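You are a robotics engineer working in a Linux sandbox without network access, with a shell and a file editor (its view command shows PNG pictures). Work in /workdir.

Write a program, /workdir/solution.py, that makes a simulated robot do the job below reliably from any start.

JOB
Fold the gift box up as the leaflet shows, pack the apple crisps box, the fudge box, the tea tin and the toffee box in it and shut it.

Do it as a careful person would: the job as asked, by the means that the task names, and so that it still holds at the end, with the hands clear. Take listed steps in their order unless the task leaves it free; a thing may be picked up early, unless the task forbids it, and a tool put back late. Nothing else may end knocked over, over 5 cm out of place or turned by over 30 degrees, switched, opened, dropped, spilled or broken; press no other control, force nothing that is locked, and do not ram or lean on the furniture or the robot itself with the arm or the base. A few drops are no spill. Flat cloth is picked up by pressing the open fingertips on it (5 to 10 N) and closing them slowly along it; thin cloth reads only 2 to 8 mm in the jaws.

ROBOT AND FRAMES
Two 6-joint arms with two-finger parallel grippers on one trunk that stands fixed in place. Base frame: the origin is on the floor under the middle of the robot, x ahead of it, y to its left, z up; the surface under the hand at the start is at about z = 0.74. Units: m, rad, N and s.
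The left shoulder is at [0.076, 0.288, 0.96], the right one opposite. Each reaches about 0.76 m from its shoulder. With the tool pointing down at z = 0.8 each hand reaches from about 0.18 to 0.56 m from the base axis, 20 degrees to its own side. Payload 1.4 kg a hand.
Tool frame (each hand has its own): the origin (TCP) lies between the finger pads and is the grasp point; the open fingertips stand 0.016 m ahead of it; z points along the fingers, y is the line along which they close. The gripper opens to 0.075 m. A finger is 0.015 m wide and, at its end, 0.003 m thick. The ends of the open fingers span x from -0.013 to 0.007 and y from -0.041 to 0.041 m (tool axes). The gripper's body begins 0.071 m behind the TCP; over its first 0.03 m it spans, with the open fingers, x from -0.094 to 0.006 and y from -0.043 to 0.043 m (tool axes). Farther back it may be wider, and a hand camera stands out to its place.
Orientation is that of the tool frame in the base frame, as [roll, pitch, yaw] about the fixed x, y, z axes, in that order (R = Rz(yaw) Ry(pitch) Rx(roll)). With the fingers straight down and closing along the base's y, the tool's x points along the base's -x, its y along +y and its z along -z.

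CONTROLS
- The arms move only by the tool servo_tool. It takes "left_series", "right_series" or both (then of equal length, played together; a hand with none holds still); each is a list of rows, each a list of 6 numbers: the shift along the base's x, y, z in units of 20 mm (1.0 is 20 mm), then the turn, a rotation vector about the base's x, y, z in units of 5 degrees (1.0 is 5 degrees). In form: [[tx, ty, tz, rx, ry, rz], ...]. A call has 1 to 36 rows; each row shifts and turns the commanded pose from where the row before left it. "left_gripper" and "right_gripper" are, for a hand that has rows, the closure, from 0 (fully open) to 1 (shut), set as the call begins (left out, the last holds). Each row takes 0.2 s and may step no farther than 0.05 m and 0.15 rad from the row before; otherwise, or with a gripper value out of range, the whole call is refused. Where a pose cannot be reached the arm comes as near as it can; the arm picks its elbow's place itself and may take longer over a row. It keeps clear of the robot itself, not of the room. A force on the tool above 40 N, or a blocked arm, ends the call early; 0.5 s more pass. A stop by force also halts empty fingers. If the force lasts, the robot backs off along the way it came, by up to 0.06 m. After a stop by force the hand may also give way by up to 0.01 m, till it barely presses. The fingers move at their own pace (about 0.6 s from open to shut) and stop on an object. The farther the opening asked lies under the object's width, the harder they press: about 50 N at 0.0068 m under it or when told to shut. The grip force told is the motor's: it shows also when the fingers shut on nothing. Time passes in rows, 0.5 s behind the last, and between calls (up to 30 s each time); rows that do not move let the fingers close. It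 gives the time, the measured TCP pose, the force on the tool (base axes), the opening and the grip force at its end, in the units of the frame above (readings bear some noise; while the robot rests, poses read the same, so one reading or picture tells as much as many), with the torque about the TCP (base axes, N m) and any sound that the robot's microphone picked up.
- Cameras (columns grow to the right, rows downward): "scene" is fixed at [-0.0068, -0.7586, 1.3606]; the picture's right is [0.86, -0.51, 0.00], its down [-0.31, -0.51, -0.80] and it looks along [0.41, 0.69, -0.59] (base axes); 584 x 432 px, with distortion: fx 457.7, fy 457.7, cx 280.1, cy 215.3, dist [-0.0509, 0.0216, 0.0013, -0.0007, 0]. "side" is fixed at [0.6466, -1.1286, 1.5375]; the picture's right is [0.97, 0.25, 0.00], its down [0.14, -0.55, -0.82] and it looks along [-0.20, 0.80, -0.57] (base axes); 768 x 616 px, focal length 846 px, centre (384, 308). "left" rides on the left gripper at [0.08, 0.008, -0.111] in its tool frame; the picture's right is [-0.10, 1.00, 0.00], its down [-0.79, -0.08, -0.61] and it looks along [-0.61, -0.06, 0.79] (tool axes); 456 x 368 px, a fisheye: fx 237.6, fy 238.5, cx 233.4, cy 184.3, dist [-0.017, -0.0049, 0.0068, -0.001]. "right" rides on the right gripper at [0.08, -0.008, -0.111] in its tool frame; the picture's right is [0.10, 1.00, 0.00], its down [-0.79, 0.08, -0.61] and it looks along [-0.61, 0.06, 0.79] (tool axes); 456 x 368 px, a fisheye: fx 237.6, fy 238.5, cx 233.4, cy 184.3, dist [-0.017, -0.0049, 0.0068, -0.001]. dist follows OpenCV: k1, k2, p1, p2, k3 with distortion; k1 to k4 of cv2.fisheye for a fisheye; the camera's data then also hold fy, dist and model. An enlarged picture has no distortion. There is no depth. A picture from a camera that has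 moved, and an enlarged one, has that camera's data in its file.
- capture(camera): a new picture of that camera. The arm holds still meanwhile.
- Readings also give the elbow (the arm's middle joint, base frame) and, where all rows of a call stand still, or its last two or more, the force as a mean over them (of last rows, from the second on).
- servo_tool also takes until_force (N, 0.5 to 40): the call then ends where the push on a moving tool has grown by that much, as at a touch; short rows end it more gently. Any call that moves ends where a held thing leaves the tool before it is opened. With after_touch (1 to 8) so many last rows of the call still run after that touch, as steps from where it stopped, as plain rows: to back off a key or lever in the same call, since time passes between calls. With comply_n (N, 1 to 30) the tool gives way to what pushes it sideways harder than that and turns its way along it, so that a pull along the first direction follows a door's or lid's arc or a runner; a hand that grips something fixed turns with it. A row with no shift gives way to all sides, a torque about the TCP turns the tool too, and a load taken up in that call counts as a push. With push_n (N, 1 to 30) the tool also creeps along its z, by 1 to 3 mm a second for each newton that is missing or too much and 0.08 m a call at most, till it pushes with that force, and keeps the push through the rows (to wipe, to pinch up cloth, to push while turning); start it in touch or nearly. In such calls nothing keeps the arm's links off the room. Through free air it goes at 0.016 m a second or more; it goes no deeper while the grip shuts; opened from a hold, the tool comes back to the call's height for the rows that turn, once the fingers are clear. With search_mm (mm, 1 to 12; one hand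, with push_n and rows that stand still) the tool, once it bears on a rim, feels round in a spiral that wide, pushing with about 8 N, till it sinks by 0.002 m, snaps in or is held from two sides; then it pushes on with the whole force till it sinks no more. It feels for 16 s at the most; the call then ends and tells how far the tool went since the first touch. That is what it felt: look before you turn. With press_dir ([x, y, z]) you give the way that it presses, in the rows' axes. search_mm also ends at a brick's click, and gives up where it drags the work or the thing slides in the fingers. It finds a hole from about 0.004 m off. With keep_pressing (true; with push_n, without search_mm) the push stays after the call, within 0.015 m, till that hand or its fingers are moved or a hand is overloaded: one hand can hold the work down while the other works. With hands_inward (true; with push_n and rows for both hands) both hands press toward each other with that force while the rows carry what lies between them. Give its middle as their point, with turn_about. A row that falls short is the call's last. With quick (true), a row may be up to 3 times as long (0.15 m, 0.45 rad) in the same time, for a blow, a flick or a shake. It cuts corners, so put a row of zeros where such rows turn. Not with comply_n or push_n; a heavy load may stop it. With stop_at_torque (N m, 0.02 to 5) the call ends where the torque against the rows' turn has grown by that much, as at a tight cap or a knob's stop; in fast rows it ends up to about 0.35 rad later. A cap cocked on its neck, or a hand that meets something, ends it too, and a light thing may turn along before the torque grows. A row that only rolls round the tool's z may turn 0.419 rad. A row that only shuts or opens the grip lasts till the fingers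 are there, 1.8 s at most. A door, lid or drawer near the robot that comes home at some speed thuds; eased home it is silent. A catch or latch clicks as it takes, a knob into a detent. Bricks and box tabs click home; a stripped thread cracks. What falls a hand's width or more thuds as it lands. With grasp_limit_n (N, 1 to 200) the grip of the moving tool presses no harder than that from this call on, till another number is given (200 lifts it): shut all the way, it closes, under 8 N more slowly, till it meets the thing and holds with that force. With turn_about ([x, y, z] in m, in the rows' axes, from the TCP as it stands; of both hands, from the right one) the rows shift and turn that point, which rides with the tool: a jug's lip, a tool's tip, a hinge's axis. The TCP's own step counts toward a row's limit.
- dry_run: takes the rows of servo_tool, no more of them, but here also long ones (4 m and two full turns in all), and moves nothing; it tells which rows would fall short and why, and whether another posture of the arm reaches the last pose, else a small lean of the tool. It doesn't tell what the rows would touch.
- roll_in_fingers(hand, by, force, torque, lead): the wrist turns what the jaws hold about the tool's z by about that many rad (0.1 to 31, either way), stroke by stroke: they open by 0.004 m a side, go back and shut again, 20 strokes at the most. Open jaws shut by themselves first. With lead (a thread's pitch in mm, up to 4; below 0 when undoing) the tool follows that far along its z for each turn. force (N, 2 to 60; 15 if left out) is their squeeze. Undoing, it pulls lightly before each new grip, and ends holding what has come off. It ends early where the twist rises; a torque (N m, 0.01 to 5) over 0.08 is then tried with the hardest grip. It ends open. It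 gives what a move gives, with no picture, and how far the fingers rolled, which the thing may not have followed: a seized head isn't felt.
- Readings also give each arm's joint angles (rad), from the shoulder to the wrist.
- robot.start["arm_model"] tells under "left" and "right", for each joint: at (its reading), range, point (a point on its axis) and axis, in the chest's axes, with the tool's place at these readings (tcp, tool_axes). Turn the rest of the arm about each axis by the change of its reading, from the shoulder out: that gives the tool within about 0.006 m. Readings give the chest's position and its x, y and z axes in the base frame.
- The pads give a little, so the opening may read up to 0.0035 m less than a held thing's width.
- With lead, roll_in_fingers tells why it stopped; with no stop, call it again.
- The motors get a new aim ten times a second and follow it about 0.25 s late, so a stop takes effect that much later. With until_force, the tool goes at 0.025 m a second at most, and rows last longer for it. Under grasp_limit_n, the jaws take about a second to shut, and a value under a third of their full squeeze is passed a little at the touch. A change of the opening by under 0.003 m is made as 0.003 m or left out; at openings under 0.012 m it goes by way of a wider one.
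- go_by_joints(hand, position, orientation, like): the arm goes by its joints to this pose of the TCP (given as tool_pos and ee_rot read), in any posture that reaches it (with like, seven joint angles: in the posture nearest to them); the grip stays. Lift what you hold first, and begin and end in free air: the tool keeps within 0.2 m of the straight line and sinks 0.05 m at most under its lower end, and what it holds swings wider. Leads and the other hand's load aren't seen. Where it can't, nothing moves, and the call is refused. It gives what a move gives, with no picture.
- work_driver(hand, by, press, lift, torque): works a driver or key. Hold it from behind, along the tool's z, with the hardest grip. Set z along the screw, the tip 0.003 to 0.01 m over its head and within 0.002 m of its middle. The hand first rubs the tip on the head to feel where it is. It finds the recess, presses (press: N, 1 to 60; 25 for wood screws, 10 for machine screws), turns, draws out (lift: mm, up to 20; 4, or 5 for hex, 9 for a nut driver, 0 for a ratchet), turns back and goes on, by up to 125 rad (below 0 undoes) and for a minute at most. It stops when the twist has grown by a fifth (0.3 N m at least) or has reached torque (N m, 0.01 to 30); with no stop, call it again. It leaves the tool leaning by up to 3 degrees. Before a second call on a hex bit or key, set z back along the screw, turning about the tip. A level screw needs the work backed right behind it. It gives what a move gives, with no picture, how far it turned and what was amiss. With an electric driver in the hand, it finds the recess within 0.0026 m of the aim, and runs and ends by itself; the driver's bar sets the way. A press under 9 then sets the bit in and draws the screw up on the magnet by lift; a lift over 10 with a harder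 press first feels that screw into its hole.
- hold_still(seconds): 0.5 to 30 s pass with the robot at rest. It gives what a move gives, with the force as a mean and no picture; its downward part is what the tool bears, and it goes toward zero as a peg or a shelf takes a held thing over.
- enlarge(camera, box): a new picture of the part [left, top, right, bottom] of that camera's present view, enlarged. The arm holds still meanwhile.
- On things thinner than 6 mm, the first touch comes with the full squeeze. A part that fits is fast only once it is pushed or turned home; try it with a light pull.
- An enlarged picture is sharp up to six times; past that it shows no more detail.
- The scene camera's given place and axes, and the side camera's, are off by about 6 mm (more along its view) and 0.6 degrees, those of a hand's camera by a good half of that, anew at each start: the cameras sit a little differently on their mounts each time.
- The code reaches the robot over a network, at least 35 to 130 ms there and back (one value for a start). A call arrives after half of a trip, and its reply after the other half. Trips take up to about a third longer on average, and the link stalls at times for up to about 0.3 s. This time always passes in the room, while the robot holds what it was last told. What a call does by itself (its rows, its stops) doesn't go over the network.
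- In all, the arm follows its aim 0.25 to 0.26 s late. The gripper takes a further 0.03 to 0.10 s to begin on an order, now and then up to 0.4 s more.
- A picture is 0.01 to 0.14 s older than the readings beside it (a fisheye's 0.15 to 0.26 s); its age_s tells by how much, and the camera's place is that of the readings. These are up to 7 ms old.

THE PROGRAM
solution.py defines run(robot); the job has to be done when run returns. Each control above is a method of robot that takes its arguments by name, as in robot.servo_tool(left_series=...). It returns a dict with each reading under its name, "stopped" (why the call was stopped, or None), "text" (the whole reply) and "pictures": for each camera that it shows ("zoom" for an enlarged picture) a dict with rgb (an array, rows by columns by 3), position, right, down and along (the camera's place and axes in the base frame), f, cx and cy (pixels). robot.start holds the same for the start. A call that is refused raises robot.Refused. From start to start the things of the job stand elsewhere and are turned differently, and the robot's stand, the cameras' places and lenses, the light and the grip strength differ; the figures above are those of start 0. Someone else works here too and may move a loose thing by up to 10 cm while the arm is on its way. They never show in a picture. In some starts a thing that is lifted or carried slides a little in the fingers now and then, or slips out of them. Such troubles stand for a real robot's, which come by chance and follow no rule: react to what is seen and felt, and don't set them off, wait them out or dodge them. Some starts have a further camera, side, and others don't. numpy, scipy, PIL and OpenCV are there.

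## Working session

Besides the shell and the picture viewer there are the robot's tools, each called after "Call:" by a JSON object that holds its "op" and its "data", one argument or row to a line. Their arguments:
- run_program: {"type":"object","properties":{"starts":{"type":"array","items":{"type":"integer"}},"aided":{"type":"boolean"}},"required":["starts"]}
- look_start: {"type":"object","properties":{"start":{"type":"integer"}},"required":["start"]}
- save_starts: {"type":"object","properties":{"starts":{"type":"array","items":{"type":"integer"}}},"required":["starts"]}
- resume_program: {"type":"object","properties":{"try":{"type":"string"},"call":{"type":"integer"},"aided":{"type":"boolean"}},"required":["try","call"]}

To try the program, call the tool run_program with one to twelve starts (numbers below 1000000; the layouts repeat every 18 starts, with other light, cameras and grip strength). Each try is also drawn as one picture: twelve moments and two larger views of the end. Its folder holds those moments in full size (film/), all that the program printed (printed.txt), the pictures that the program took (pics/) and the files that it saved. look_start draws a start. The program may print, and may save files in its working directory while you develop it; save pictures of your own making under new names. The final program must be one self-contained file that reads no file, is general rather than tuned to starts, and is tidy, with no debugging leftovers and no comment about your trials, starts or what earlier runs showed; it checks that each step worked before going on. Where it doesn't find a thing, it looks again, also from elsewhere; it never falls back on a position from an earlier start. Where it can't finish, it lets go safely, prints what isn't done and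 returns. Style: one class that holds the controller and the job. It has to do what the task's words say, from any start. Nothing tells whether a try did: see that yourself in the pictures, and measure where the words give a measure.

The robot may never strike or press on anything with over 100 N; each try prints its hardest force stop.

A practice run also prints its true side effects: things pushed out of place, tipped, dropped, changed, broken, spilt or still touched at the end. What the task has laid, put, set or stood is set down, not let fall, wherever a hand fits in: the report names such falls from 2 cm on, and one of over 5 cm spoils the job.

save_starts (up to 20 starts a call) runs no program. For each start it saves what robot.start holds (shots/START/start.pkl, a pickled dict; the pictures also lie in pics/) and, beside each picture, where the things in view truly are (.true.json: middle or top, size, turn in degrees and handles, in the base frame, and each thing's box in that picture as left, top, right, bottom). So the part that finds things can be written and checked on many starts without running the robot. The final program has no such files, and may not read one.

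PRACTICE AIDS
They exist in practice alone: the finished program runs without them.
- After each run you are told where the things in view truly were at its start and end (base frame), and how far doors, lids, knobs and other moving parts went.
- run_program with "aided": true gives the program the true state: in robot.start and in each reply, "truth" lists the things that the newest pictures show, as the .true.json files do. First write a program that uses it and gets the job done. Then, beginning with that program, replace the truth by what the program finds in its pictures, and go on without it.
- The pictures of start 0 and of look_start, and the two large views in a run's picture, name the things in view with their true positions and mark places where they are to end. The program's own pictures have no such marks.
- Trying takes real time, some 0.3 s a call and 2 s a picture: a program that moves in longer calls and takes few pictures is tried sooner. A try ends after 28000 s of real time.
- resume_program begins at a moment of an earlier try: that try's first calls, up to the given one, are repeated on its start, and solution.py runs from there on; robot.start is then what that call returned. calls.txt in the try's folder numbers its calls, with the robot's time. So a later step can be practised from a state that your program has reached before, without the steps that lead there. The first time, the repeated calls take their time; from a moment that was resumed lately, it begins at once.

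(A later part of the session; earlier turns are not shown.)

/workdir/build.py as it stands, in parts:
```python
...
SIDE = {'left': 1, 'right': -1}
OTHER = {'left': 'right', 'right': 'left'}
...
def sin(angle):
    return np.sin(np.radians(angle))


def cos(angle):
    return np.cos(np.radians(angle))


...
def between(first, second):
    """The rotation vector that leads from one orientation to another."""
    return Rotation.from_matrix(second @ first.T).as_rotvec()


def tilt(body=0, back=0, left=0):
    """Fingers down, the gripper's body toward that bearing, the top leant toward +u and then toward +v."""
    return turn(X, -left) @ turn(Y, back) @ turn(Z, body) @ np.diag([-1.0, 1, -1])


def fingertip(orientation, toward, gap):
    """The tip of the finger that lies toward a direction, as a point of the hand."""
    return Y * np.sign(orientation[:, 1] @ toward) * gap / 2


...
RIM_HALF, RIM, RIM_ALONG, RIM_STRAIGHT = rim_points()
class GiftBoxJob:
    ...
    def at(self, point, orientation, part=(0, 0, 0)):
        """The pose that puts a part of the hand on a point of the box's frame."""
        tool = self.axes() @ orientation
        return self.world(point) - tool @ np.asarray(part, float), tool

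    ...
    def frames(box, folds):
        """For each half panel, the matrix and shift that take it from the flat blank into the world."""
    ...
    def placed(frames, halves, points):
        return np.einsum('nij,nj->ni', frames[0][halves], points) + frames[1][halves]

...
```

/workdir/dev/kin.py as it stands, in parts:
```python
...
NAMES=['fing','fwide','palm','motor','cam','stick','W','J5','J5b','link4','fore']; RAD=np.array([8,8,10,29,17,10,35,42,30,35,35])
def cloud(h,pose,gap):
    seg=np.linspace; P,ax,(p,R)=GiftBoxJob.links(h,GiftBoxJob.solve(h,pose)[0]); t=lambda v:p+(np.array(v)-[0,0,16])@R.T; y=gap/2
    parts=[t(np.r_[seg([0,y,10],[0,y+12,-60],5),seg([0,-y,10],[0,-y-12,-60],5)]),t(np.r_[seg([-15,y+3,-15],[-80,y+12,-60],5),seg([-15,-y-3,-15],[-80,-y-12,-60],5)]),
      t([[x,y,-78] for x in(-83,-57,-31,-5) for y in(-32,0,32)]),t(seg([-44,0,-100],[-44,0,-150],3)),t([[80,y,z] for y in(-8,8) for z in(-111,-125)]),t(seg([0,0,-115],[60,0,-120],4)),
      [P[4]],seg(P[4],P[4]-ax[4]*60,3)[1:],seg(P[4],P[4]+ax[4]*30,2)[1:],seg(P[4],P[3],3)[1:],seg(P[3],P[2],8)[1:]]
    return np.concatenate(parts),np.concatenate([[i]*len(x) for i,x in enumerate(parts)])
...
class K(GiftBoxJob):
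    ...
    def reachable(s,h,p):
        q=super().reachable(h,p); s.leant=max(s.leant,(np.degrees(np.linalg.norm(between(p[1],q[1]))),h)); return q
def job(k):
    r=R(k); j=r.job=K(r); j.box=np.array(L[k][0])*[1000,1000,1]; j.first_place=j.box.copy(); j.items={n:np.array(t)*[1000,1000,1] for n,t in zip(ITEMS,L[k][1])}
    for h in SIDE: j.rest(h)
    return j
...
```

View /tmp/m.jpg

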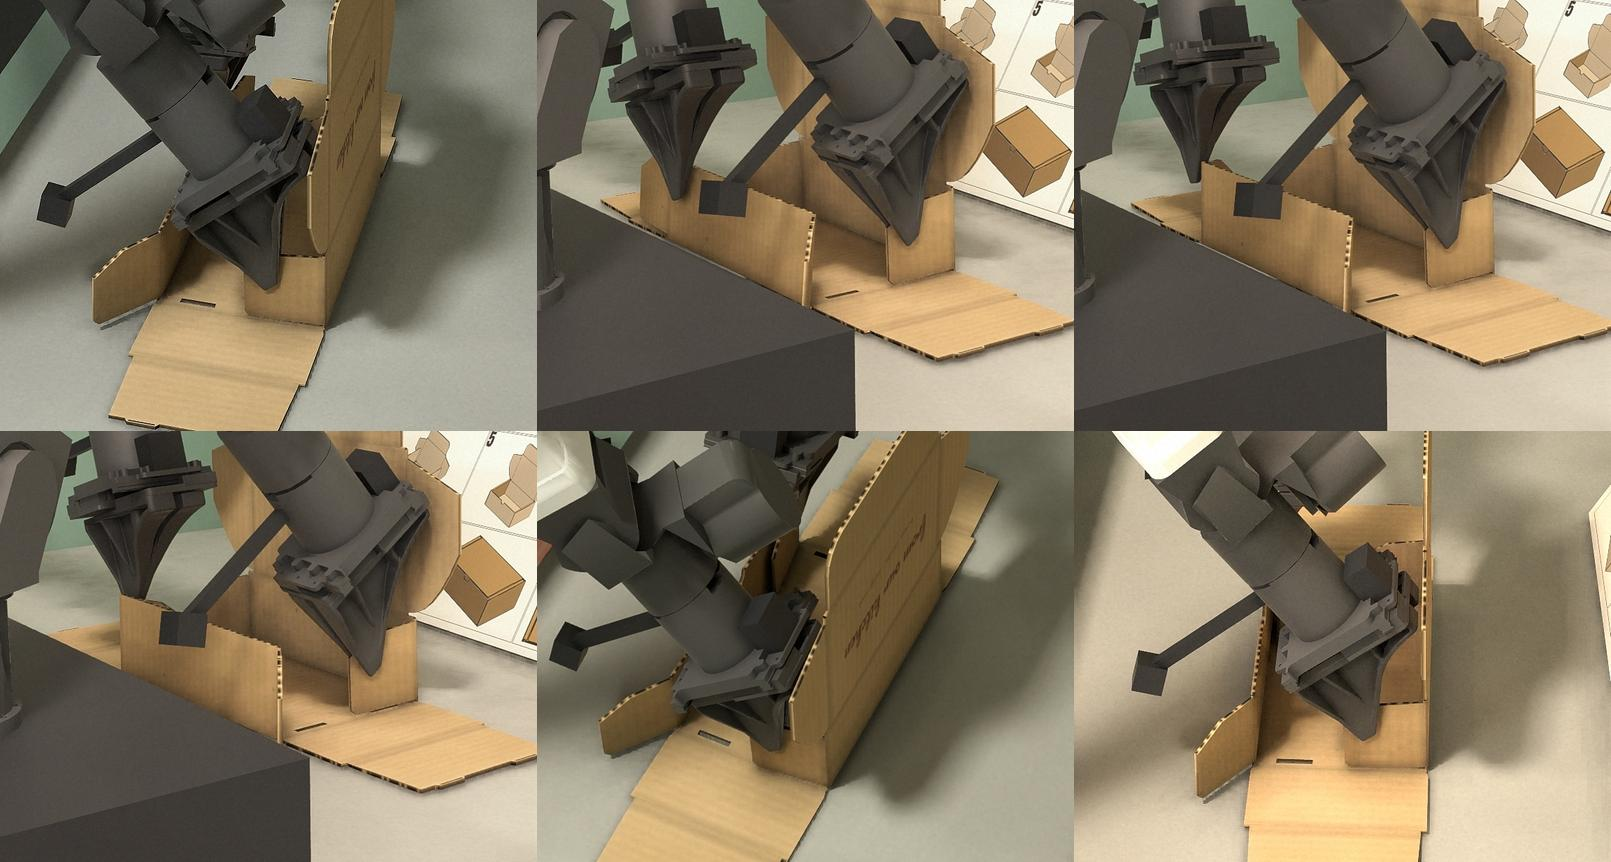

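```bash
cd /workdir; cat dev/q1.py; cat > dev/q2.py <<'E'
import sys; sys.path[:0]=['/workdir','/workdir/dev']
from kin import *
j=job(0); j.folds={'back':42,'front':85,('back ear',1):90,('back ear',-1):90,('front ear',1):90,('front ear',-1):90}
for box in ([420,-10,-20],[395,-10,-10],[440,-10,-20]):
  j.box=np.array(box,float); pts=j.placed(j.frames(j.box,j.folds),RIM_HALF,RIM); pts=pts[pts[:,2]>10]
  for hand,side in SIDE.items():
    def push(angle,gap,r=42):
        tool=tilt(-90*side,np.interp(angle,[-55,30],[12,0]),22*side); r=np.interp(angle,[90,150],[r,36])
        return j.at([-65+r*sin(angle)-4*max(0,cos(angle)),side*(100+r*cos(angle)),44],tool,fingertip(tool,X,gap)-9*X)
    out=[]
    for (u,v,body,back,ln) in ((-5,60,0,-20,8),(-5,70,0,-20,8),(0,50,0,-20,14),(0,55,25,-15,10),(0,55,-25,-15,10)):
        h=OTHER[hand]; P0=j.at([u,-v*side,4],tilt(-body*side,back,-ln*side)); P=j.reachable(h,P0); a,ia=cloud(h,P,0); w=(999,); ln2=0
        for ang,gap in ((-55,45),(0,45),(60,45),(105,45),(130,34),(178,3)):
            Q=j.reachable(hand,push(ang,gap)); ln2=max(ln2,np.degrees(np.linalg.norm(between(Q[1],push(ang,gap)[1])))); b,ib=cloud(hand,Q,gap)
            d=np.linalg.norm(a[:,None]-b[None],axis=2)-RAD[ia][:,None]-RAD[ib][None]; x,y=np.unravel_index(d.argmin(),d.shape); w=min(w,(round(d.min()),NAMES[ia[x]],NAMES[ib[y]],ang))
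        c=(np.linalg.norm(a[:,None]-pts[None],axis=2).min(1)-RAD[ia]).min()
        print(box,hand,(u,v,body,back,ln),w,'card %.0f'%c,'leant %.0f %.0f'%(np.degrees(np.linalg.norm(between(P[1],P0[1]))),ln2))
E
python3 dev/q2.py
```

```text
import sys; sys.path[:0]=['/workdir','/workdir/dev']
from kin import *
def clear(pl,pr,gl=3,gr=3):
    (a,ia),(b,ib)=cloud('left',pl,gl),cloud('right',pr,gr); d=np.linalg.norm(a[:,None]-b[None],axis=2)-RAD[ia][:,None]-RAD[ib][None]; x,y=np.unravel_index(d.argmin(),d.shape); return round(d.min()),NAMES[ia[x]],NAMES[ib[y]]
def lid(j,h,p,g=3):
    pts=j.placed(j.frames(j.box,j.folds),RIM_HALF,RIM)[np.isin(RIM_HALF%len(PANELS),[3,4,5])]; a,ia=cloud(h,p,g); d=np.linalg.norm(a[:,None]-pts[None],axis=2).min(1)-RAD[ia]; return round(d.min()),NAMES[ia[d.argmin()]]
if __name__=='__main__':
    j=job(3); j.folds={'back':92}
    for x in (400,415,430):
      j.box=np.array([x,0,0.])
      for u,back in ((-20,-18),(-24,-20),(-20,-25),(-12,-28),(-20,-30)):
        out=[]
        for hl in (-33,-44):
            H=j.ear_pose('left',92,hl)
            for o,i in ((0,113),(92,99),(92,106)):
                p=j.abreast('right',SIDE_CREASE+WALL_HEIGHT*arc(o),90-i,u=u,back=back); out.append(clear(H,p)[0])
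        print(x,u,back,out,[lid(j,'right',j.abreast('right',SIDE_CREASE+WALL_HEIGHT*arc(o),90-i,u=u,back=back))[0] for o,i in ((0,113),(92,99))],'room %.2f %.2f'%(j.room('left',j.ear_pose('left',92,-44)).min(),j.room('right',j.at([u,-258,12],tilt(0,back,-54))).min()))
[420, -10, -20] left (-5, 60, 0, -20, 8) (42, 'J5', 'palm', 178) card 14 leant 0 0
[420, -10, -20] left (-5, 70, 0, -20, 8) (50, 'J5', 'palm', 178) card 6 leant 0 0
[420, -10, -20] left (0, 50, 0, -20, 14) (53, 'J5', 'palm', 178) card 12 leant 0 0
[420, -10, -20] left (0, 55, 25, -15, 10) (43, 'cam', 'fwide', 178) card 7 leant 0 0
[420, -10, -20] left (0, 55, -25, -15, 10) (33, 'J5', 'J5', 178) card 21 leant 0 0
[420, -10, -20] right (-5, 60, 0, -20, 8) (60, 'J5', 'J5', 178) card 14 leant 0 0
[420, -10, -20] right (-5, 70, 0, -20, 8) (70, 'J5', 'J5', 178) card 6 leant 0 0
[420, -10, -20] right (0, 50, 0, -20, 14) (65, 'palm', 'fwide', 178) card 12 leant 0 0
[420, -10, -20] right (0, 55, 25, -15, 10) (43, 'cam', 'fwide', 178) card 7 leant 0 0
[420, -10, -20] right (0, 55, -25, -15, 10) (48, 'link4', 'J5', 178) card 21 leant 0 0
[395, -10, -10] left (-5, 60, 0, -20, 8) (42, 'J5', 'J5', 178) card 14 leant 0 0
[395, -10, -10] left (-5, 70, 0, -20, 8) (52, 'J5', 'J5', 178) card 6 leant 0 0
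[395, -10, -10] left (0, 50, 0, -20, 14) (54, 'J5', 'J5', 178) card 12 leant 0 0
[395, -10, -10] left (0, 55, 25, -15, 10) (43, 'cam', 'fwide', 178) card 7 leant 0 0
[395, -10, -10] left (0, 55, -25, -15, 10) (31, 'J5', 'J5', 178) card 21 leant 0 0
[395, -10, -10] right (-5, 60, 0, -20, 8) (51, 'J5', 'J5', 178) card 14 leant 0 0
[395, -10, -10] right (-5, 70, 0, -20, 8) (61, 'J5', 'J5', 178) card 6 leant 0 0
[395, -10, -10] right (0, 50, 0, -20, 14) (62, 'J5', 'J5', 178) card 12 leant 0 0
[395, -10, -10] right (0, 55, 25, -15, 10) (43, 'cam', 'fwide', 178) card 7 leant 0 0
[395, -10, -10] right (0, 55, -25, -15, 10) (44, 'J5', 'J5', 178) card 21 leant 0 0
[440, -10, -20] left (-5, 60, 0, -20, 8) (43, 'J5', 'palm', 178) card 14 leant 0 0
[440, -10, -20] left (-5, 70, 0, -20, 8) (52, 'J5', 'palm', 178) card 6 leant 0 0
[440, -10, -20] left (0, 50, 0, -20, 14) (54, 'J5', 'palm', 178) card 12 leant 0 0
[440, -10, -20] left (0, 55, 25, -15, 10) (43, 'cam', 'fwide', 178) card 7 leant 0 0
[440, -10, -20] left (0, 55, -25, -15, 10) (36, 'J5', 'J5', 178) card 21 leant 0 0
[440, -10, -20] right (-5, 60, 0, -20, 8) (61, 'J5', 'J5', 178) card 14 leant 0 0
[440, -10, -20] right (-5, 70, 0, -20, 8) (71, 'J5', 'J5', 178) card 6 leant 0 0
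[440, -10, -20] right (0, 50, 0, -20, 14) (65, 'palm', 'fwide', 178) card 12 leant 0 0
[440, -10, -20] right (0, 55, 25, -15, 10) (43, 'cam', 'fwide', 178) card 7 leant 0 0
[440, -10, -20] right (0, 55, -25, -15, 10) (48, 'link4', 'J5', 178) card 21 leant 0 0
```

```bash
cd /workdir; for s in 0 1 3 12; do echo "== start $s"; sed -n '/== prepare_sides/,/== roll_sides/p' runs/090_start$s/printed.txt | sed 's/lbe=[0-9]* //; s/rbe=[0-9]* //' | cut -c1-190 | head -$([ $s = 1 ] && echo 40 || echo 12); done
```

```text
== start 0
== prepare_sides  call 383  t=688
  [386] fit r n 191 418 -0 -9.8 moved -3 0 -0.1 front=66(1) | err 1.1 0.1 -1.3 low=38 lfe=90 lwt=44 bw=91 riw=4 rfe=90 fw=83
  [392] clamped: row=30 rfe=87 low=38 lfe=90 lwt=44 rwt=33 riw=4 | err 1 0 -0.3 tilt 0 gaps 2.0 2.8
  [402] walls upright: rfe=89 row=30 rwt=33 riw=4 lfe=90 lwt=44 fw=92 | err -3 -4 0.7 tilt 1 gaps 22.0 2.4
  [405] fit l n 312 412 -5 -9.0 moved -6 -5 0.8 outer+1=36(0) | err 1.7 1.2 -0.1 rfe=89 row=30 rwt=33 riw=4 fw=92 bw=92
  [409] funnel: lwt=52 rfe=89 row=30 low=78 lfe=90 rwt=33 riw=4 | err 2 0 -0.1 tilt 1 gaps 57.6 2.4
  [413] outer up: lwt=71 rfe=90 liw=8 row=30 low=83 lfe=90 rwt=33 llw=-4 | err 2 1 -0.1 tilt 0 gaps 42.0 2.4
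  [418] rolled: liw=92 low=89 lfe=90 rfe=90 lwt=70 row=30 rwt=33 riw=4 | err 2 -0 -1.1 tilt 0 gaps 23.2 2.4
  [421] squeezed: low=90 liw=111 rfe=91 row=31 lwt=69 lfe=90 rwt=33 riw=4 | err 6 -3 -3.1 tilt 0 gaps 8.8 2.4
  [428] latched 0: low=90 liw=110 rfe=91 row=31 lwt=69 lfe=90 rwt=33 riw=4 | err 6 -3 -3.1 tilt 0 gaps 29.6 2.4
  [432] fit l n 268 417 -11 -11.5 moved 5 -2 -2.5 outer+1=50(1) | err 1.2 -0.9 -0.6 rfe=91 row=31 rwt=33 riw=4 fw=91 bw=91 lwt=45
  [436] funnel: liw=66 lwt=45 rfe=91 row=31 low=53 lfe=89 rwt=33 riw=4 | err 1 -1 -0.6 tilt 0 gaps 58.0 2.4
== start 1
== prepare_sides  call 437  t=733
  [440] fit r n 167 402 6 -3.3 moved -1 -1 0.2 front=64(1) | err -0.2 2.9 -0.3 low=35 lfe=90 lwt=47 bw=89 rfe=91 riw=3 rwt=35
  [446] clamped: row=27 rfe=87 low=35 lfe=90 lwt=47 rwt=33 riw=3 | err -0 3 -0.3 tilt 0 gaps 2.0 2.9
  [456] walls upright: rfe=88 row=14 rwt=33 riw=3 lfe=90 fw=92 lwt=47 | err -4 -1 0.7 tilt 2 gaps 22.1 2.2
  [459] fit l n 261 399 3 -1.7 moved -3 -3 1.5 outer+1=34(0) | err -2.3 1.6 0.2 rfe=89 row=14 rwt=33 riw=3 fw=92 bw=92
  [463] funnel: lwt=56 rfe=89 row=15 low=73 lfe=90 rwt=33 | err -2 2 0.2 tilt 2 gaps 58.0 2.2
  [467] outer up: lwt=68 rfe=89 liw=4 row=16 low=88 lfe=90 rwt=33 llw=-3 | err -2 1 0.2 tilt 1 gaps 42.1 2.2
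  [472] rolled: liw=62 low=89 lwt=98 rfe=89 lfe=90 row=16 rwt=33 riw=3 | err -2 1 0.2 tilt 0 gaps 23.0 2.2
  [475] squeezed: liw=111 low=90 lfe=90 rfe=92 lwt=69 row=16 rwt=33 riw=3 | err 10 -8 -6.8 tilt 0 gaps 9.0 2.2
  [482] latched 0: low=90 liw=106 rfe=93 lfe=90 lwt=74 row=16 rwt=33 riw=3 | err 10 -8 -6.8 tilt 0 gaps 30.0 2.2
  [486] fit l n 257 410 -8 -7.5 moved 12 -8 -5.7 outer+1=63(0) | err -1.2 0.0 -0.0 rfe=93 row=16 rwt=33 riw=3 fw=91 bw=91
  [490] funnel: rfe=92 lwt=75 row=16 low=90 liw=104 lfe=90 rwt=33 | err -2 0 -0.0 tilt 0 gaps 58.2 2.2
  [494] outer up: lwt=75 rfe=92 row=16 liw=104 low=90 lfe=90 rwt=33 | err -2 0 -0.0 tilt 0 gaps 42.4 2.2
  [499] rolled: liw=103 low=90 lfe=90 rfe=92 lwt=77 row=16 rwt=33 riw=3 | err -2 0 -0.0 tilt 0 gaps 25.3 2.2
  [502] squeezed: liw=104 low=90 rfe=92 lwt=77 row=16 lfe=90 rwt=33 riw=3 | err -3 0 -0.0 tilt 0 gaps 8.8 2.2
  [509] latched 0: liw=101 low=90 rfe=92 lwt=78 row=16 lfe=90 rwt=33 riw=3 | err -2 0 -0.0 tilt 0 gaps 29.8 2.2
  [513] fit l n 238 409 -9 -6.9 moved -1 -0 0.6 outer+1=62(1) | err -1.9 0.8 -0.6 rfe=92 row=16 rwt=33 riw=3 fw=91 bw=91
  [517] funnel: rfe=92 row=16 lwt=78 low=90 liw=101 lfe=90 rwt=33 | err -2 1 -0.6 tilt 0 gaps 57.8 2.2
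  [521] outer up: lwt=78 rfe=92 row=16 liw=101 low=90 lfe=90 rwt=33 | err -2 1 -0.6 tilt 0 gaps 41.9 2.2
  [526] rolled: liw=101 low=90 lfe=90 rfe=92 lwt=78 row=16 rwt=33 riw=3 | err -2 1 -0.6 tilt 0 gaps 24.8 2.2
  [529] squeezed: liw=102 low=90 rfe=92 lwt=78 row=16 lfe=90 rwt=33 riw=3 | err -3 -0 -0.6 tilt 0 gaps 9.2 2.2
  [534] latched 2: low=90 liw=100 rfe=92 lwt=80 row=16 lfe=90 rwt=33 riw=3 | err -2 -0 -0.6 tilt 0 gaps 30.2 2.2
  [542] fit r n 337 407 -8 -7.0 moved -1 1 -0.0 outer-1=9(0) | err -0.7 -1.0 -0.6 liw=100 low=90 lfe=90 lwt=80 fw=91 bw=91 riw=3
  [546] funnel: liw=100 low=90 riw=3 lfe=90 lwt=80 rwt=41 row=28 rfe=91 | err 2 9 0.4 tilt 0 gaps 8.5 58.1
  [550] outer up: liw=100 low=90 riw=-6 lfe=90 lwt=80 rwt=9 row=90 rfe=91 | err 2 1 0.4 tilt 0 gaps 8.5 42.3
  [555] rolled: liw=100 low=90 riw=-63 lfe=90 rwt=78 lwt=80 row=91 rfe=104 | err 3 2 1.4 tilt 0 gaps 8.5 23.4
  !! call 557 servo_tool stopped in row 5 (right hand): the held thing left the tool; the commanded pose is now the measured one []
  [559] squeezed: liw=100 low=90 riw=-86 rwt=88 lfe=90 lwt=80 row=90 rfe=92 | err 29 11 9.4 tilt 0 gaps 8.8 8.5
  !! call 561 servo_tool stopped in row 4 (right hand): the force on the tool passed its limit at 40 N (the readings are from after the stop); the commanded pose is now the measured one []
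  !! call 563 servo_tool stopped in row 10 (right hand): the force on the tool passed its limit at 42 N (the readings are from after the stop); the commanded pose is now the measured one []
  !! call 565 servo_tool stopped in row 12 (right hand): the force on the tool passed its limit at 41 N (the readings are from after the stop); the commanded pose is now the measured one []
  [569] latched 0: liw=100 low=90 rwt=89 riw=-56 lfe=90 lwt=81 row=63 rfe=91 | err 39 13 10.4 tilt 0 gaps 9.0 30.9
  [573] fit r n 290 429 0 -3.6 moved 19 -1 3.3 outer-1=50(1) | err 0.3 -1.0 0.1 liw=100 low=90 lfe=90 lwt=81 fw=91 riw=-40 bw=90 rwt=53
  [577] funnel: liw=100 low=90 lfe=90 lwt=81 rwt=53 row=86 rfe=91 riw=-40 | err -1 -1 -0.9 tilt 0 gaps 8.5 58.0
  [581] outer up: liw=100 low=90 rwt=87 lfe=90 lwt=81 riw=-5 row=90 rfe=92 | err -1 -1 -0.9 tilt 0 gaps 8.5 41.9
  [586] rolled: liw=100 low=90 rfe=90 riw=72 lfe=90 row=89 lwt=81 rwt=91 | err -1 -0 -0.9 tilt 0 gaps 8.5 24.5
  !! call 588 servo_tool stopped in row 6 (right hand): the held thing left the tool; the commanded pose is now the measured one []
  [590] squeezed: liw=100 low=90 row=90 riw=107 lfe=90 rfe=90 lwt=81 rwt=74 | err 3 1 1.1 tilt 0 gaps 8.5 8.4
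  !! call 596 servo_tool None ["right hand out of reach, approached as far as the arm can: row 1 (row 1: the arm can't take that pose from this posture; short by 0.0 m and 0.052 rad)"]
  [597] latched 0: liw=100 low=90 riw=102 row=90 lfe=90 lwt=81 rwt=77 rfe=90 | err -9 -3 -1.9 tilt 1 gaps 8.5 30.4
== start 3
== prepare_sides  call 454  t=782
  [457] fit r n 177 402 -3 -3.1 moved -1 3 0.3 front=66(1) | err -1.2 -1.1 0.3 low=39 lfe=90 lwt=42 bw=92 rfe=91 riw=4 fw=82
  [462] clamped: rfe=89 row=30 low=39 lfe=90 lwt=42 rwt=32 riw=4 | err -1 -1 0.3 tilt 0 gaps 2.2 3.1
  [472] walls upright: rfe=88 row=14 rwt=32 riw=4 lfe=90 lwt=42 fw=88 low=38 | err -8 1 1.3 tilt 2 gaps 22.0 2.2
  [475] fit l n 182 394 -9 -1.7 moved -8 -6 1.3 outer+1=34(1) | err -0.6 6.7 0.0 rfe=88 row=14 rwt=32 riw=4 fw=88 bw=44 lwt=42 low=38
  [479] funnel: lwt=46 rfe=88 row=14 low=81 lfe=90 rwt=32 riw=4 | err -2 7 1.0 tilt 2 gaps 58.0 1.9
  [483] outer up: lwt=67 rfe=89 liw=4 row=14 low=90 lfe=94 rwt=32 riw=4 | err 0 6 0.0 tilt 2 gaps 41.8 2.2
  [488] rolled: lwt=79 rfe=91 liw=2 row=18 low=92 lfe=146 rwt=32 riw=4 | err 4 2 -2.0 tilt 0 gaps 24.2 2.2
  [491] squeezed: lwt=83 rfe=98 liw=2 row=19 low=91 lfe=97 rwt=32 riw=4 | err 18 -8 -11.0 tilt 0 gaps 9.3 2.2
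  !! call 494 servo_tool stopped in row 4 (left hand): the arm was blocked; the commanded pose is now the measured one []
  !! call 496 servo_tool stopped in row 13 (left hand): the arm was blocked; the commanded pose is now the measured one []
  [500] latched 0: rfe=101 lwt=74 row=19 low=90 lfe=93 rwt=32 riw=4 | err 24 -12 -12.0 tilt 0 gaps 30.1 1.9
== start 12
== prepare_sides  call 425  t=746
  [428] fit r n 199 413 -11 -0.6 moved -0 1 0.7 front=67(1) | err 0.4 -0.1 -1.1 low=41 lfe=96 lwt=40 rfe=91 bw=92 fw=82
  [433] clamped: rfe=88 row=24 low=41 lfe=96 lwt=40 rwt=43 | err 0 -0 -1.1 tilt 0 gaps 2.2 2.9
  [443] walls upright: rfe=86 row=3 rwt=43 lwt=40 lfe=93 fw=92 low=41 | err -11 0 2.9 tilt 2 gaps 22.0 2.8
  [446] fit l n 139 403 -2 2.0 moved -10 9 2.6 outer+1=52(2) | err -0.3 -8.9 0.3 rfe=86 row=3 rwt=43 fw=92 bw=44 lwt=40 low=41
  [450] funnel: rfe=86 lwt=42 row=3 low=75 lfe=93 rwt=43 | err -0 -10 1.3 tilt 2 gaps 58.0 2.8
  [454] outer up: lwt=63 rfe=86 liw=4 row=3 low=90 lfe=93 rwt=43 | err -0 -10 1.3 tilt 1 gaps 41.9 2.8
  [459] rolled: rfe=86 lwt=67 liw=14 row=2 low=90 lfe=96 rwt=43 | err 2 -10 0.3 tilt 0 gaps 25.0 3.1
  !! call 460 servo_tool stopped in row 5 (left hand): the force on the tool passed its limit at 40 N (the readings are from after the stop); the commanded pose is now the measured one []
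  [463] squeezed: rfe=94 lwt=43 low=90 row=12 lfe=96 liw=2 rwt=43 | err 18 -21 -7.7 tilt 0 gaps 8.4 2.8
  [470] latched 0: rfe=95 low=91 lwt=49 row=12 lfe=112 rwt=43 liw=2 | err 18 -23 -8.7 tilt 0 gaps 29.8 2.8
  [474] fit l n 209 417 -14 -5.2 moved 14 -10 -7.3 outer+1=62(0) | err -0.2 -16.0 0.6 rfe=96 row=13 rwt=43 fw=92 bw=47 liw=2 lwt=41
```

```bash
cd /workdir; python3 dev/rd3.py 090_start3 455 478 | cut -c1-130 | awk '!s[$2 $4 $5 $6 $7]++'
```

```text
455 l tip [24.9 99.7 26.1] palm [-28.6  99.4  89.8] lean -36 -0 F [ 1. -0. 11.] gap 2.2 55N 
455 r tip [ -73.2 -102.9  124.8] palm [-118.7 -105.2  194.4] lean -29 -2 F [0. 1. 1.] gap 75.0 0N 
456 r tip [ -73.3 -102.9  124.8] palm [-118.8 -105.2  194.4] lean -29 -2 F [ 0. -1.  0.] gap 75.0 0N 
458 r tip [ -41.5 -101.6   68.2] palm [ -87.  -103.6  137.9] lean -29 -2 F [-1.  0.  1.] gap 30.4 0N 
459 r tip [  -9.9 -102.8   12.7] palm [ -55.4 -104.5   82.4] lean -29 -1 F [-2. -1.  2.] gap 30.4 0N 
460 l tip [24.9 99.9 26. ] palm [-28.7  99.4  89.7] lean -36 -0 F [ 0.  0. 10.] gap 2.2 55N 
460 r tip [  -6.7 -100.5   12.4] palm [ -52.8 -103.1   81.6] lean -30 -2 F [-1.  0.  0.] gap 2.8 9N 
461 l tip [24.9 99.8 26.1] palm [-28.7  99.3  89.8] lean -36 -0 F [0. 1. 9.] gap 2.2 55N 
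461 r tip [  -6.8 -101.2   10. ] palm [ -52.5 -103.6   79.5] lean -29 -2 F [0. 1. 2.] gap 3.1 9N 
463 l tip [26.8 99.9 28.7] palm [-27.6  99.7  91.7] lean -37 -0 F [ 3. -2.  0.] gap 2.2 55N 
463 r tip [  -7.1 -101.6    9. ] palm [ -52.6 -103.9   78.6] lean -29 -2 F [1. 0. 4.] gap 2.8 9N 
464 l tip [ 26.3 100.1  28.4] palm [-28.   99.7  91.5] lean -37 -0 F [ 1. -0. -0.] gap 22.0 0N 
464 r tip [  -9.7 -103.2    8. ] palm [ -54.5 -105.4   78.1] lean -28 -2 F [2. 2. 3.] gap 2.5 17N 
465 l tip [-33.6 103.3  39. ] palm [-82.6 103.2 106.3] lean -32 -0 F [ 1. -1. -1.] gap 22.0 0N 
465 r tip [  -9.8 -103.5    7.9] palm [ -54.5 -105.7   78. ] lean -28 -2 F [-1.  0.  4.] gap 2.5 18N 
466 l tip [-33.6 102.6  39.1] palm [-82.7 102.7 106.3] lean -32 0 F [ 1. -3. -0.] gap 2.2 56N 
466 r tip [ -10.7 -100.9    7.7] palm [ -55.2 -104.    77.9] lean -28 -2 F [1. 1. 4.] gap 2.5 19N 
467 l tip [-26.6 102.7  32.7] palm [-52.3 103.3 111.8] lean -14 0 F [-2. -0.  9.] gap 1.9 55N 
467 r tip [  -5.4 -102.3    6.5] palm [ -49.8 -104.3   76.8] lean -28 -2 F [2. 2. 1.] gap 2.8 18N 
468 l tip [-26.8 102.5  32.2] palm [-52.5 103.3 111.4] lean -14 0 F [-2. -1. 10.] gap 1.9 55N 
468 r tip [  -5.3 -102.5    6.1] palm [ -50.  -104.5   76.3] lean -28 -2 F [0. 3. 2.] gap 2.5 54N 
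469 l tip [-26.8 102.4  32.3] palm [-52.5 103.2 111.5] lean -14 0 F [-1.  1. 10.] gap 1.9 55N 
469 r tip [  -7.3 -101.6    5.5] palm [ -53.2 -103.8   74.8] lean -29 -2 F [ 3.  4. 11.] gap 2.5 55N 
470 l tip [-25.3 102.2  34.1] palm [-53.1 102.9 112.5] lean -15 0 F [ 0. -0.  3.] gap 2.2 55N 
470 r tip [  -6.5 -102.3    6.2] palm [ -53.2 -104.    75.1] lean -30 -2 F [ 2.  3. 10.] gap 2.5 55N 
471 l tip [-17.8 100.3 130.3] palm [-48.2 101.1 207.7] lean -17 0 F [-3.  3. -2.] gap 22.0 0N 
471 r tip [  -6.7 -102.     6.2] palm [ -53.2 -103.9   75.1] lean -30 -2 F [ 1.  1. 11.] gap 2.2 55N 
473 l tip [ -4.6 202.8 170.8] palm [-37.9 229.  242.5] lean -19 20 F [ 1. -0. -0.] gap 75.0 0N 
473 r tip [  -6.8 -102.     6.1] palm [ -53.3 -104.    75. ] lean -30 -2 F [ 2.  1. 10.] gap 2.2 55N 
476 l tip [ -5.3 202.8 113.1] palm [-39.4 260.8 162.1] lean -20 50 F [-2. -2.  0.] gap 58.0 0N 
476 r tip [  -6.7 -102.4    6.2] palm [ -53.3 -104.5   75.1] lean -30 -2 F [3. 2. 9.] gap 1.9 55N 
477 l tip [ -1.3 196.2  56.9] palm [-34.6 255.1 105.4] lean -19 50 F [-0. -0.  1.] gap 58.0 0N 
477 r tip [  -7.6 -102.     6.1] palm [ -54.2 -103.3   75. ] lean -30 -1 F [3. 2. 9.] gap 1.9 55N 
478 l tip [ -1.8 116.9  70.7] palm [-34.6 177.2 117.7] lean -19 52 F [ 1.  0. -1.] gap 58.0 0N 
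478 r tip [  -7.7 -102.     6. ] palm [ -54.3 -103.3   74.9] lean -30 -1 F [2. 2. 9.] gap 1.9 55N 
```

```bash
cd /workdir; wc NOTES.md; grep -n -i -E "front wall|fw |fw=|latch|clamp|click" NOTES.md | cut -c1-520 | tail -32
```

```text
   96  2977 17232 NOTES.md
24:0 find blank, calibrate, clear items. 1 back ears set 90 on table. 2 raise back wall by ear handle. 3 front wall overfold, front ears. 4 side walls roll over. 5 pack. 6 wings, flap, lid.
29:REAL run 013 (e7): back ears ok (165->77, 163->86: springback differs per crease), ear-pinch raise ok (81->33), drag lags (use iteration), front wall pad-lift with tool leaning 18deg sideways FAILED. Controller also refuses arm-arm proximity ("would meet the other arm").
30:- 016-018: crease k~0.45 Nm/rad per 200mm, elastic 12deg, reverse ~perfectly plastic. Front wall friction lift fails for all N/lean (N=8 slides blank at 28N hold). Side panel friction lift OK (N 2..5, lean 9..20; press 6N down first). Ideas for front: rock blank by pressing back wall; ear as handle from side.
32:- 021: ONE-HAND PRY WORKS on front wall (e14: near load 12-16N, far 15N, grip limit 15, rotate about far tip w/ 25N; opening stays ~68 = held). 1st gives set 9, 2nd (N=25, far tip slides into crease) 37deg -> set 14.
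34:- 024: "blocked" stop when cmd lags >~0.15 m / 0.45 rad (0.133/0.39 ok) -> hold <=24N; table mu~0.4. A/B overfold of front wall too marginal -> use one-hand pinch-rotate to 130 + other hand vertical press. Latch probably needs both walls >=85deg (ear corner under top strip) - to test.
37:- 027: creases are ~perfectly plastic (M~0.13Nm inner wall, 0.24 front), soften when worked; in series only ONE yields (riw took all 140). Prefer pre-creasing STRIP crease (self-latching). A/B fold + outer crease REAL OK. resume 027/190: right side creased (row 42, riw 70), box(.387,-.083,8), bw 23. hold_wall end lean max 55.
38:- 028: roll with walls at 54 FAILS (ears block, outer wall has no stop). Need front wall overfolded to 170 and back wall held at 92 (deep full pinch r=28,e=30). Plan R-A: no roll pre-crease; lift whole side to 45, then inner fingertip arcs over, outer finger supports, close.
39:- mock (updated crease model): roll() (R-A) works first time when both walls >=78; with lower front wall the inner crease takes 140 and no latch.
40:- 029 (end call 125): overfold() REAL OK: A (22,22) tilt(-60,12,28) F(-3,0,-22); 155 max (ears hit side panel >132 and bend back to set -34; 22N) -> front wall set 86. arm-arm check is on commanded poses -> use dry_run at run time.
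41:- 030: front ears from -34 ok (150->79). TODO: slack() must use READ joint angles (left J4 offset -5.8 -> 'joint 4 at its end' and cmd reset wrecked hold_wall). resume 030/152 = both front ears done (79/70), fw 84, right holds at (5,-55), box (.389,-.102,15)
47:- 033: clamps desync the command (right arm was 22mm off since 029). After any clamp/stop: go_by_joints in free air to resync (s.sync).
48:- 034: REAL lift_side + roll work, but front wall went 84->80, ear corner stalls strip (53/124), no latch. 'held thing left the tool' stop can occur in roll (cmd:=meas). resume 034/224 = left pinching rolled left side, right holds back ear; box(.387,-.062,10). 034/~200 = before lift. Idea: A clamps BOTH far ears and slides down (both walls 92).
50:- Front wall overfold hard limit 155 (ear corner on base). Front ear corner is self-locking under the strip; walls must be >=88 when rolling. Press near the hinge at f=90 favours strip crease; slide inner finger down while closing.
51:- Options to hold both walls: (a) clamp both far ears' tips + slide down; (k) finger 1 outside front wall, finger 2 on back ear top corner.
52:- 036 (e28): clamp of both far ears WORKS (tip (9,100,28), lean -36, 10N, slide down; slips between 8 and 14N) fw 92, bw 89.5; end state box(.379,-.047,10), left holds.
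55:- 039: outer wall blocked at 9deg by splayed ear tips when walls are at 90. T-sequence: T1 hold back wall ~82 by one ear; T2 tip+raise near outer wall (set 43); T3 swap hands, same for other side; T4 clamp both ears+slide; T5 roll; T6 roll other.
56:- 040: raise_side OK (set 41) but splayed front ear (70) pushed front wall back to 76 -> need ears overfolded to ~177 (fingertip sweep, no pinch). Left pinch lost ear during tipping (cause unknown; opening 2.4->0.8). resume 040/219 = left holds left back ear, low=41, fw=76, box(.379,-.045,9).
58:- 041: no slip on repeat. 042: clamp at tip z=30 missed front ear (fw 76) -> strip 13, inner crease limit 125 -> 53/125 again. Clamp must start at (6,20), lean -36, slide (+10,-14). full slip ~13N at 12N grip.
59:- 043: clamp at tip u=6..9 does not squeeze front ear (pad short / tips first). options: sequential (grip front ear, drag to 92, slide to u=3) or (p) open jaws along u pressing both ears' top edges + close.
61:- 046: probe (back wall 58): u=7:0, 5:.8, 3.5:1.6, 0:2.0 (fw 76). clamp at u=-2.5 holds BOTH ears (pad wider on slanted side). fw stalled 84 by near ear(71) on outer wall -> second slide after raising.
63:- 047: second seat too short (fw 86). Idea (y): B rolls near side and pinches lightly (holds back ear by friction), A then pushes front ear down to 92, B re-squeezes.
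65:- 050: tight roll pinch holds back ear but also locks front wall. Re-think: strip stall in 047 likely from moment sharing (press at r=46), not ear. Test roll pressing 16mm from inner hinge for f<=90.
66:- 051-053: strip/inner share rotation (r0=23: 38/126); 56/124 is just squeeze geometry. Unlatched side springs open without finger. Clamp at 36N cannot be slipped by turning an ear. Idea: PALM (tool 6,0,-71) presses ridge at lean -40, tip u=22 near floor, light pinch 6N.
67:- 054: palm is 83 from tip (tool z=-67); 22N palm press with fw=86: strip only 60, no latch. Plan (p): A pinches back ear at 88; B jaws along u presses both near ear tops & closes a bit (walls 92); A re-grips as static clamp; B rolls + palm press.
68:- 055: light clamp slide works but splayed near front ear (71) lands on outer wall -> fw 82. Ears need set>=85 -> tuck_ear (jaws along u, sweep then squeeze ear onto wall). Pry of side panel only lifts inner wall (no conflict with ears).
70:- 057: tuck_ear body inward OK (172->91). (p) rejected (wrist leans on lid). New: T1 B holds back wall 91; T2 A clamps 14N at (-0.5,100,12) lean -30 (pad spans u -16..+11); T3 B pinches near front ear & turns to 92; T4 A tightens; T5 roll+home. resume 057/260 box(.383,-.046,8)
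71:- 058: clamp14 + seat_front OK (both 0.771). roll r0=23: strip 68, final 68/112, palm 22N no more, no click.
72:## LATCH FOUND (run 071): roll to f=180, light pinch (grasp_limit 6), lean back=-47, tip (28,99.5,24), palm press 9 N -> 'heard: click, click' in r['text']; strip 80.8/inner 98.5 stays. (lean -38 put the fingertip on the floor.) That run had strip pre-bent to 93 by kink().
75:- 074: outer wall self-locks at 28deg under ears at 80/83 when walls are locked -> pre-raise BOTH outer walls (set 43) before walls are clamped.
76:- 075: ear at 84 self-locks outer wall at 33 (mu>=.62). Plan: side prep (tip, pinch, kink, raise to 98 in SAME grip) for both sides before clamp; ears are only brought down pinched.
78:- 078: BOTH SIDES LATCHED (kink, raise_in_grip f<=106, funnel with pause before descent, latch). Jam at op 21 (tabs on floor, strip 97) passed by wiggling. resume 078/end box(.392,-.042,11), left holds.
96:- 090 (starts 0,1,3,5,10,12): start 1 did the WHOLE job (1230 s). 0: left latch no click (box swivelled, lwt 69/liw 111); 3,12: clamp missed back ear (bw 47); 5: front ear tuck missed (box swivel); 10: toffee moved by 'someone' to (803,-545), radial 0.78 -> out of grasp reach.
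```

```bash
cd /workdir; python3 dev/rd3.py 090_start0 416 428 left | cut -c1-130; echo; python3 dev/rd3.py 090_start1 470 482 left| cut -c1-130;echo;  python3 dev/rd3.py 090_start1 498 509 left| cut -c1-130;echo;  python3 dev/rd3.py 090_start1 525 540 left| cut -c1-130; echo; python3 dev/rd3.py 090_start1 612 622 right| cut -c1-130; sed -n '/== prepare_sides/,/== roll_sides/p' runs/090_start1/printed.txt | tail -9 | cut -c1-150
```

```text
416 l tip [-5.9 92.7 29.8] palm [-41.4 103.5 104.2] lean -21 8 F [-4.  0.  2.] gap 32.8 0N 
417 l tip [-6.2 95.6 26.3] palm [-41.4  96.9 101.7] lean -21 1 F [-0.  1.  2.] gap 23.2 2N 
419 l tip [19.  94.3 21.1] palm [-44.7  92.7  74.7] lean -46 -1 F [-1.  1.  1.] gap 23.6 1N 
420 l tip [ 12.6 104.1  21. ] palm [-51.2 100.3  74.3] lean -46 -4 F [-0.  0.  0.] gap 8.8 42N 
422 l tip [ 12.1 104.6  19.8] palm [-51.9 101.2  72.9] lean -46 -3 F [-3.  1.  7.] gap 8.8 41N 
423 l tip [ 11.8 105.   19.7] palm [-52.1 101.7  72.9] lean -46 -3 F [-5.  2. 13.] gap 8.4 41N 
424 l tip [ 11.8 105.5  19.5] palm [-53.4 101.9  71. ] lean -47 -4 F [-5.  1. 18.] gap 8.8 41N 
425 l tip [ 11.5 106.1  19.5] palm [-53.8 102.5  70.9] lean -48 -4 F [-2.  0. 26.] gap 8.4 41N 
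426 l tip [ 13.3 104.   20.5] palm [-51.  100.7  73.1] lean -47 -3 F [-2.  1.  1.] gap 8.8 41N 
427 l tip [ 13.5 103.9  20.6] palm [-50.8 100.5  73.3] lean -46 -3 F [-2.  1. -2.] gap 29.6 0N 

470 l tip [-3.5 88.3 30.9] palm [-37.8 101.7 105.5] lean -20 10 F [-0. -0.  3.] gap 32.3 1N 
471 l tip [-3.4 91.9 27.5] palm [-37.9  95.2 103.2] lean -20 2 F [-2.  2.  2.] gap 23.0 2N 
473 l tip [23.1 89.2 26.5] palm [-40.2  90.6  80.5] lean -45 1 F [-4.  1.  6.] gap 24.4 6N 
474 l tip [  2.5 101.2  27.6] palm [-61.7  96.6  80.4] lean -46 -4 F [-3. -0.  5.] gap 9.0 38N 
476 l tip [  2.4 101.7  26.4] palm [-62.1  97.1  78.8] lean -47 -4 F [-8.  2. 14.] gap 9.0 37N 
477 l tip [  2.  101.6  25.7] palm [-62.7  96.6  77.9] lean -47 -5 F [-11.   1.  20.] gap 9.0 38N 
478 l tip [  1.5 101.9  25. ] palm [-64.4  96.5  75.4] lean -48 -5 F [-11.   1.  24.] gap 9.0 38N 
479 l tip [  1.7 101.9  24.3] palm [-65.7  97.1  72.9] lean -50 -5 F [-12.   1.  26.] gap 9.0 37N 
480 l tip [  3.3 101.4  26.8] palm [-61.5  96.8  78.7] lean -47 -4 F [-4.  0.  2.] gap 9.0 38N 
481 l tip [  5.5 106.2  27. ] palm [-59.4 100.2  78.8] lean -47 -6 F [-0.  0.  0.] gap 30.0 0N 

498 l tip [-8.1 95.6 22.7] palm [-41.2  97.9  99. ] lean -19 2 F [-1.  0. -0.] gap 25.3 0N 
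500 l tip [32.7 93.2 27.9] palm [-32.3  93.3  79.9] lean -47 0 F [-1. -0.  3.] gap 25.3 0N 
501 l tip [ 34.2 100.   27.4] palm [-31.1  99.   78.9] lean -48 -1 F [ 1. -1. -0.] gap 8.8 32N 
503 l tip [ 33.8 100.1  26.3] palm [-31.7  99.4  77.6] lean -48 -1 F [-5.  0. 10.] gap 8.8 32N 
504 l tip [ 33.4 100.2  25.3] palm [-32.5  99.6  76.2] lean -48 -1 F [-6.  1. 14.] gap 8.8 33N 
505 l tip [ 33.4 100.   25. ] palm [-33.9  99.2  74. ] lean -50 -1 F [-6.  1. 16.] gap 8.8 33N 
506 l tip [32.3 99.8 24. ] palm [-36.1  99.2  71.4] lean -51 -1 F [-7.  1. 19.] gap 8.8 33N 
507 l tip [ 34.1 100.   27. ] palm [-31.7  99.5  77.9] lean -48 -0 F [-1.  0.  0.] gap 8.8 33N 
508 l tip [ 33.5 100.2  26.5] palm [-32.2  99.6  77.5] lean -48 -1 F [ 1. -1. -0.] gap 29.8 0N 

525 l tip [-10.9  94.2  22.9] palm [-44.3  95.8  99.1] lean -19 1 F [-2.  2. -0.] gap 24.8 0N 
527 l tip [29.1 92.8 26.9] palm [-35.9  92.3  78.9] lean -47 -0 F [-0. -1.  1.] gap 24.8 0N 
528 l tip [ 30.9 100.9  26.5] palm [-34.1  99.1  78.3] lean -47 -2 F [-0. -1.  2.] gap 9.2 10N 
530 l tip [ 31.5 100.8  25. ] palm [-34.1  99.3  76.2] lean -48 -1 F [-5.  0. 10.] gap 9.2 10N 
531 l tip [ 31.2 100.7  23.8] palm [-34.5  99.4  74.8] lean -48 -1 F [-4.  1. 12.] gap 9.2 10N CLICK
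532 l tip [ 31.2 100.2  25.4] palm [-34.4  99.3  76.6] lean -48 -1 F [-1. -0. -1.] gap 9.2 10N 
533 l tip [ 27.6 102.4  22.6] palm [-37. 101.  75.] lean -47 -1 F [-1.  1. -1.] gap 30.2 0N 
535 l tip [ -0.4 100.4  25.3] palm [-47.9 100.   93.7] lean -31 -0 F [-0. -1.  0.] gap 30.2 0N 
536 l tip [ -1.1 100.4  24.8] palm [-48.4 100.1  93.2] lean -31 -0 F [-0. -0.  1.] gap 8.5 57N 
537 l tip [ -2.3 100.7  23.5] palm [-49.2 100.2  92.3] lean -30 -0 F [ 1. -1. 10.] gap 8.5 57N 
538 l tip [ -2.4 100.3  23.7] palm [-49.2 100.   92.5] lean -30 -0 F [-0. -1.  8.] gap 8.5 57N 
539 l tip [ -2.3 100.1  23.7] palm [-49.2  99.8  92.5] lean -30 -0 F [-0.  1.  8.] gap 8.5 57N 
540 l tip [ -2.5 100.2  23.7] palm [-49.3  99.9  92.5] lean -30 -0 F [ 1. -1.  7.] gap 8.5 57N 

612 r tip [ -14.5 -100.4   27.4] palm [ -45.4 -126.3  100.3] lean -18 -20 F [ 0. -1. -0.] gap 38.9 0N 
613 r tip [-11.9 -97.9  19.8] palm [ -43.2 -109.6   96. ] lean -18 -9 F [-3. -2.  1.] gap 32.9 0N 
614 r tip [ -6.1 -95.   21.3] palm [-39.5 -97.9  97.5] lean -19 -2 F [-1. -2.  1.] gap 24.9 0N 
616 r tip [ 30.5 -93.   26.1] palm [-34.1 -94.1  78.6] lean -47 -1 F [-1.  0.  1.] gap 24.9 0N 
617 r tip [  32.  -101.3   24.6] palm [ -33.3 -101.9   76.1] lean -48 -0 F [0. 1. 1.] gap 9.2 8N CLICK
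619 r tip [  31.9 -101.4   24.6] palm [ -33.4 -101.9   76.1] lean -48 -0 F [0. 0. 1.] gap 9.2 8N 
620 r tip [  31.2 -101.4   24.4] palm [ -34.  -102.    76.1] lean -47 -1 F [-0.  0.  0.] gap 30.2 0N 
622 r tip [  29.8 -100.8   27.5] palm [ -17.4 -101.7   96.1] lean -30 -1 F [-3. -1.  1.] gap 30.2 0N 
  [597] latched 0: liw=100 low=90 riw=102 row=90 lfe=90 lwt=81 rbe=90 rwt=77 rfe=90 lbe=90 | err -9 -3 -1.9 tilt 1 gaps 8.5 30.4
  [602] fit r n 378 416 -4 -5.4 moved -12 -4 -1.8 outer-1=62(0) | err -0.4 0.7 -0.2 liw=100 low=90 lfe=90 lwt=81 lbe=90 fw=91 bw=90
  [606] funnel: liw=100 low=90 lfe=90 lwt=81 rwt=78 lbe=90 row=90 riw=101 rfe=90 rbe=90 | err -1 -0 -1.2 tilt 0 gaps 8.5 58.0
  [610] outer up: liw=100 low=90 rwt=79 lfe=90 lwt=81 lbe=90 riw=100 row=90 rfe=90 rbe=90 | err -1 0 -1.2 tilt 0 gaps 8.5 42.1
  [615] rolled: liw=100 low=90 riw=100 row=90 rfe=90 lfe=90 lwt=81 rwt=80 lbe=90 rbe=90 | err -1 1 -1.2 tilt 0 gaps 8.5 24.9
  [618] squeezed: liw=100 low=90 rbe=90 riw=99 row=90 lfe=90 lwt=81 rwt=81 lbe=90 rfe=90 | err -1 1 -1.2 tilt 0 gaps 8.5 9.2
  [621] latched 2: liw=100 low=90 rbe=90 row=90 riw=98 lfe=90 lwt=81 rwt=81 lbe=90 rfe=90 | err -1 1 -1.2 tilt 0 gaps 8.5 30.2
  [626] tray: rwt=81 lwt=80 riw=98 row=90 liw=99 lfe=90 rbe=90 low=90 | err -2 -0 -1.2 tilt 0 gaps 29.5 30.2
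== roll_sides  call 626  t=972
```

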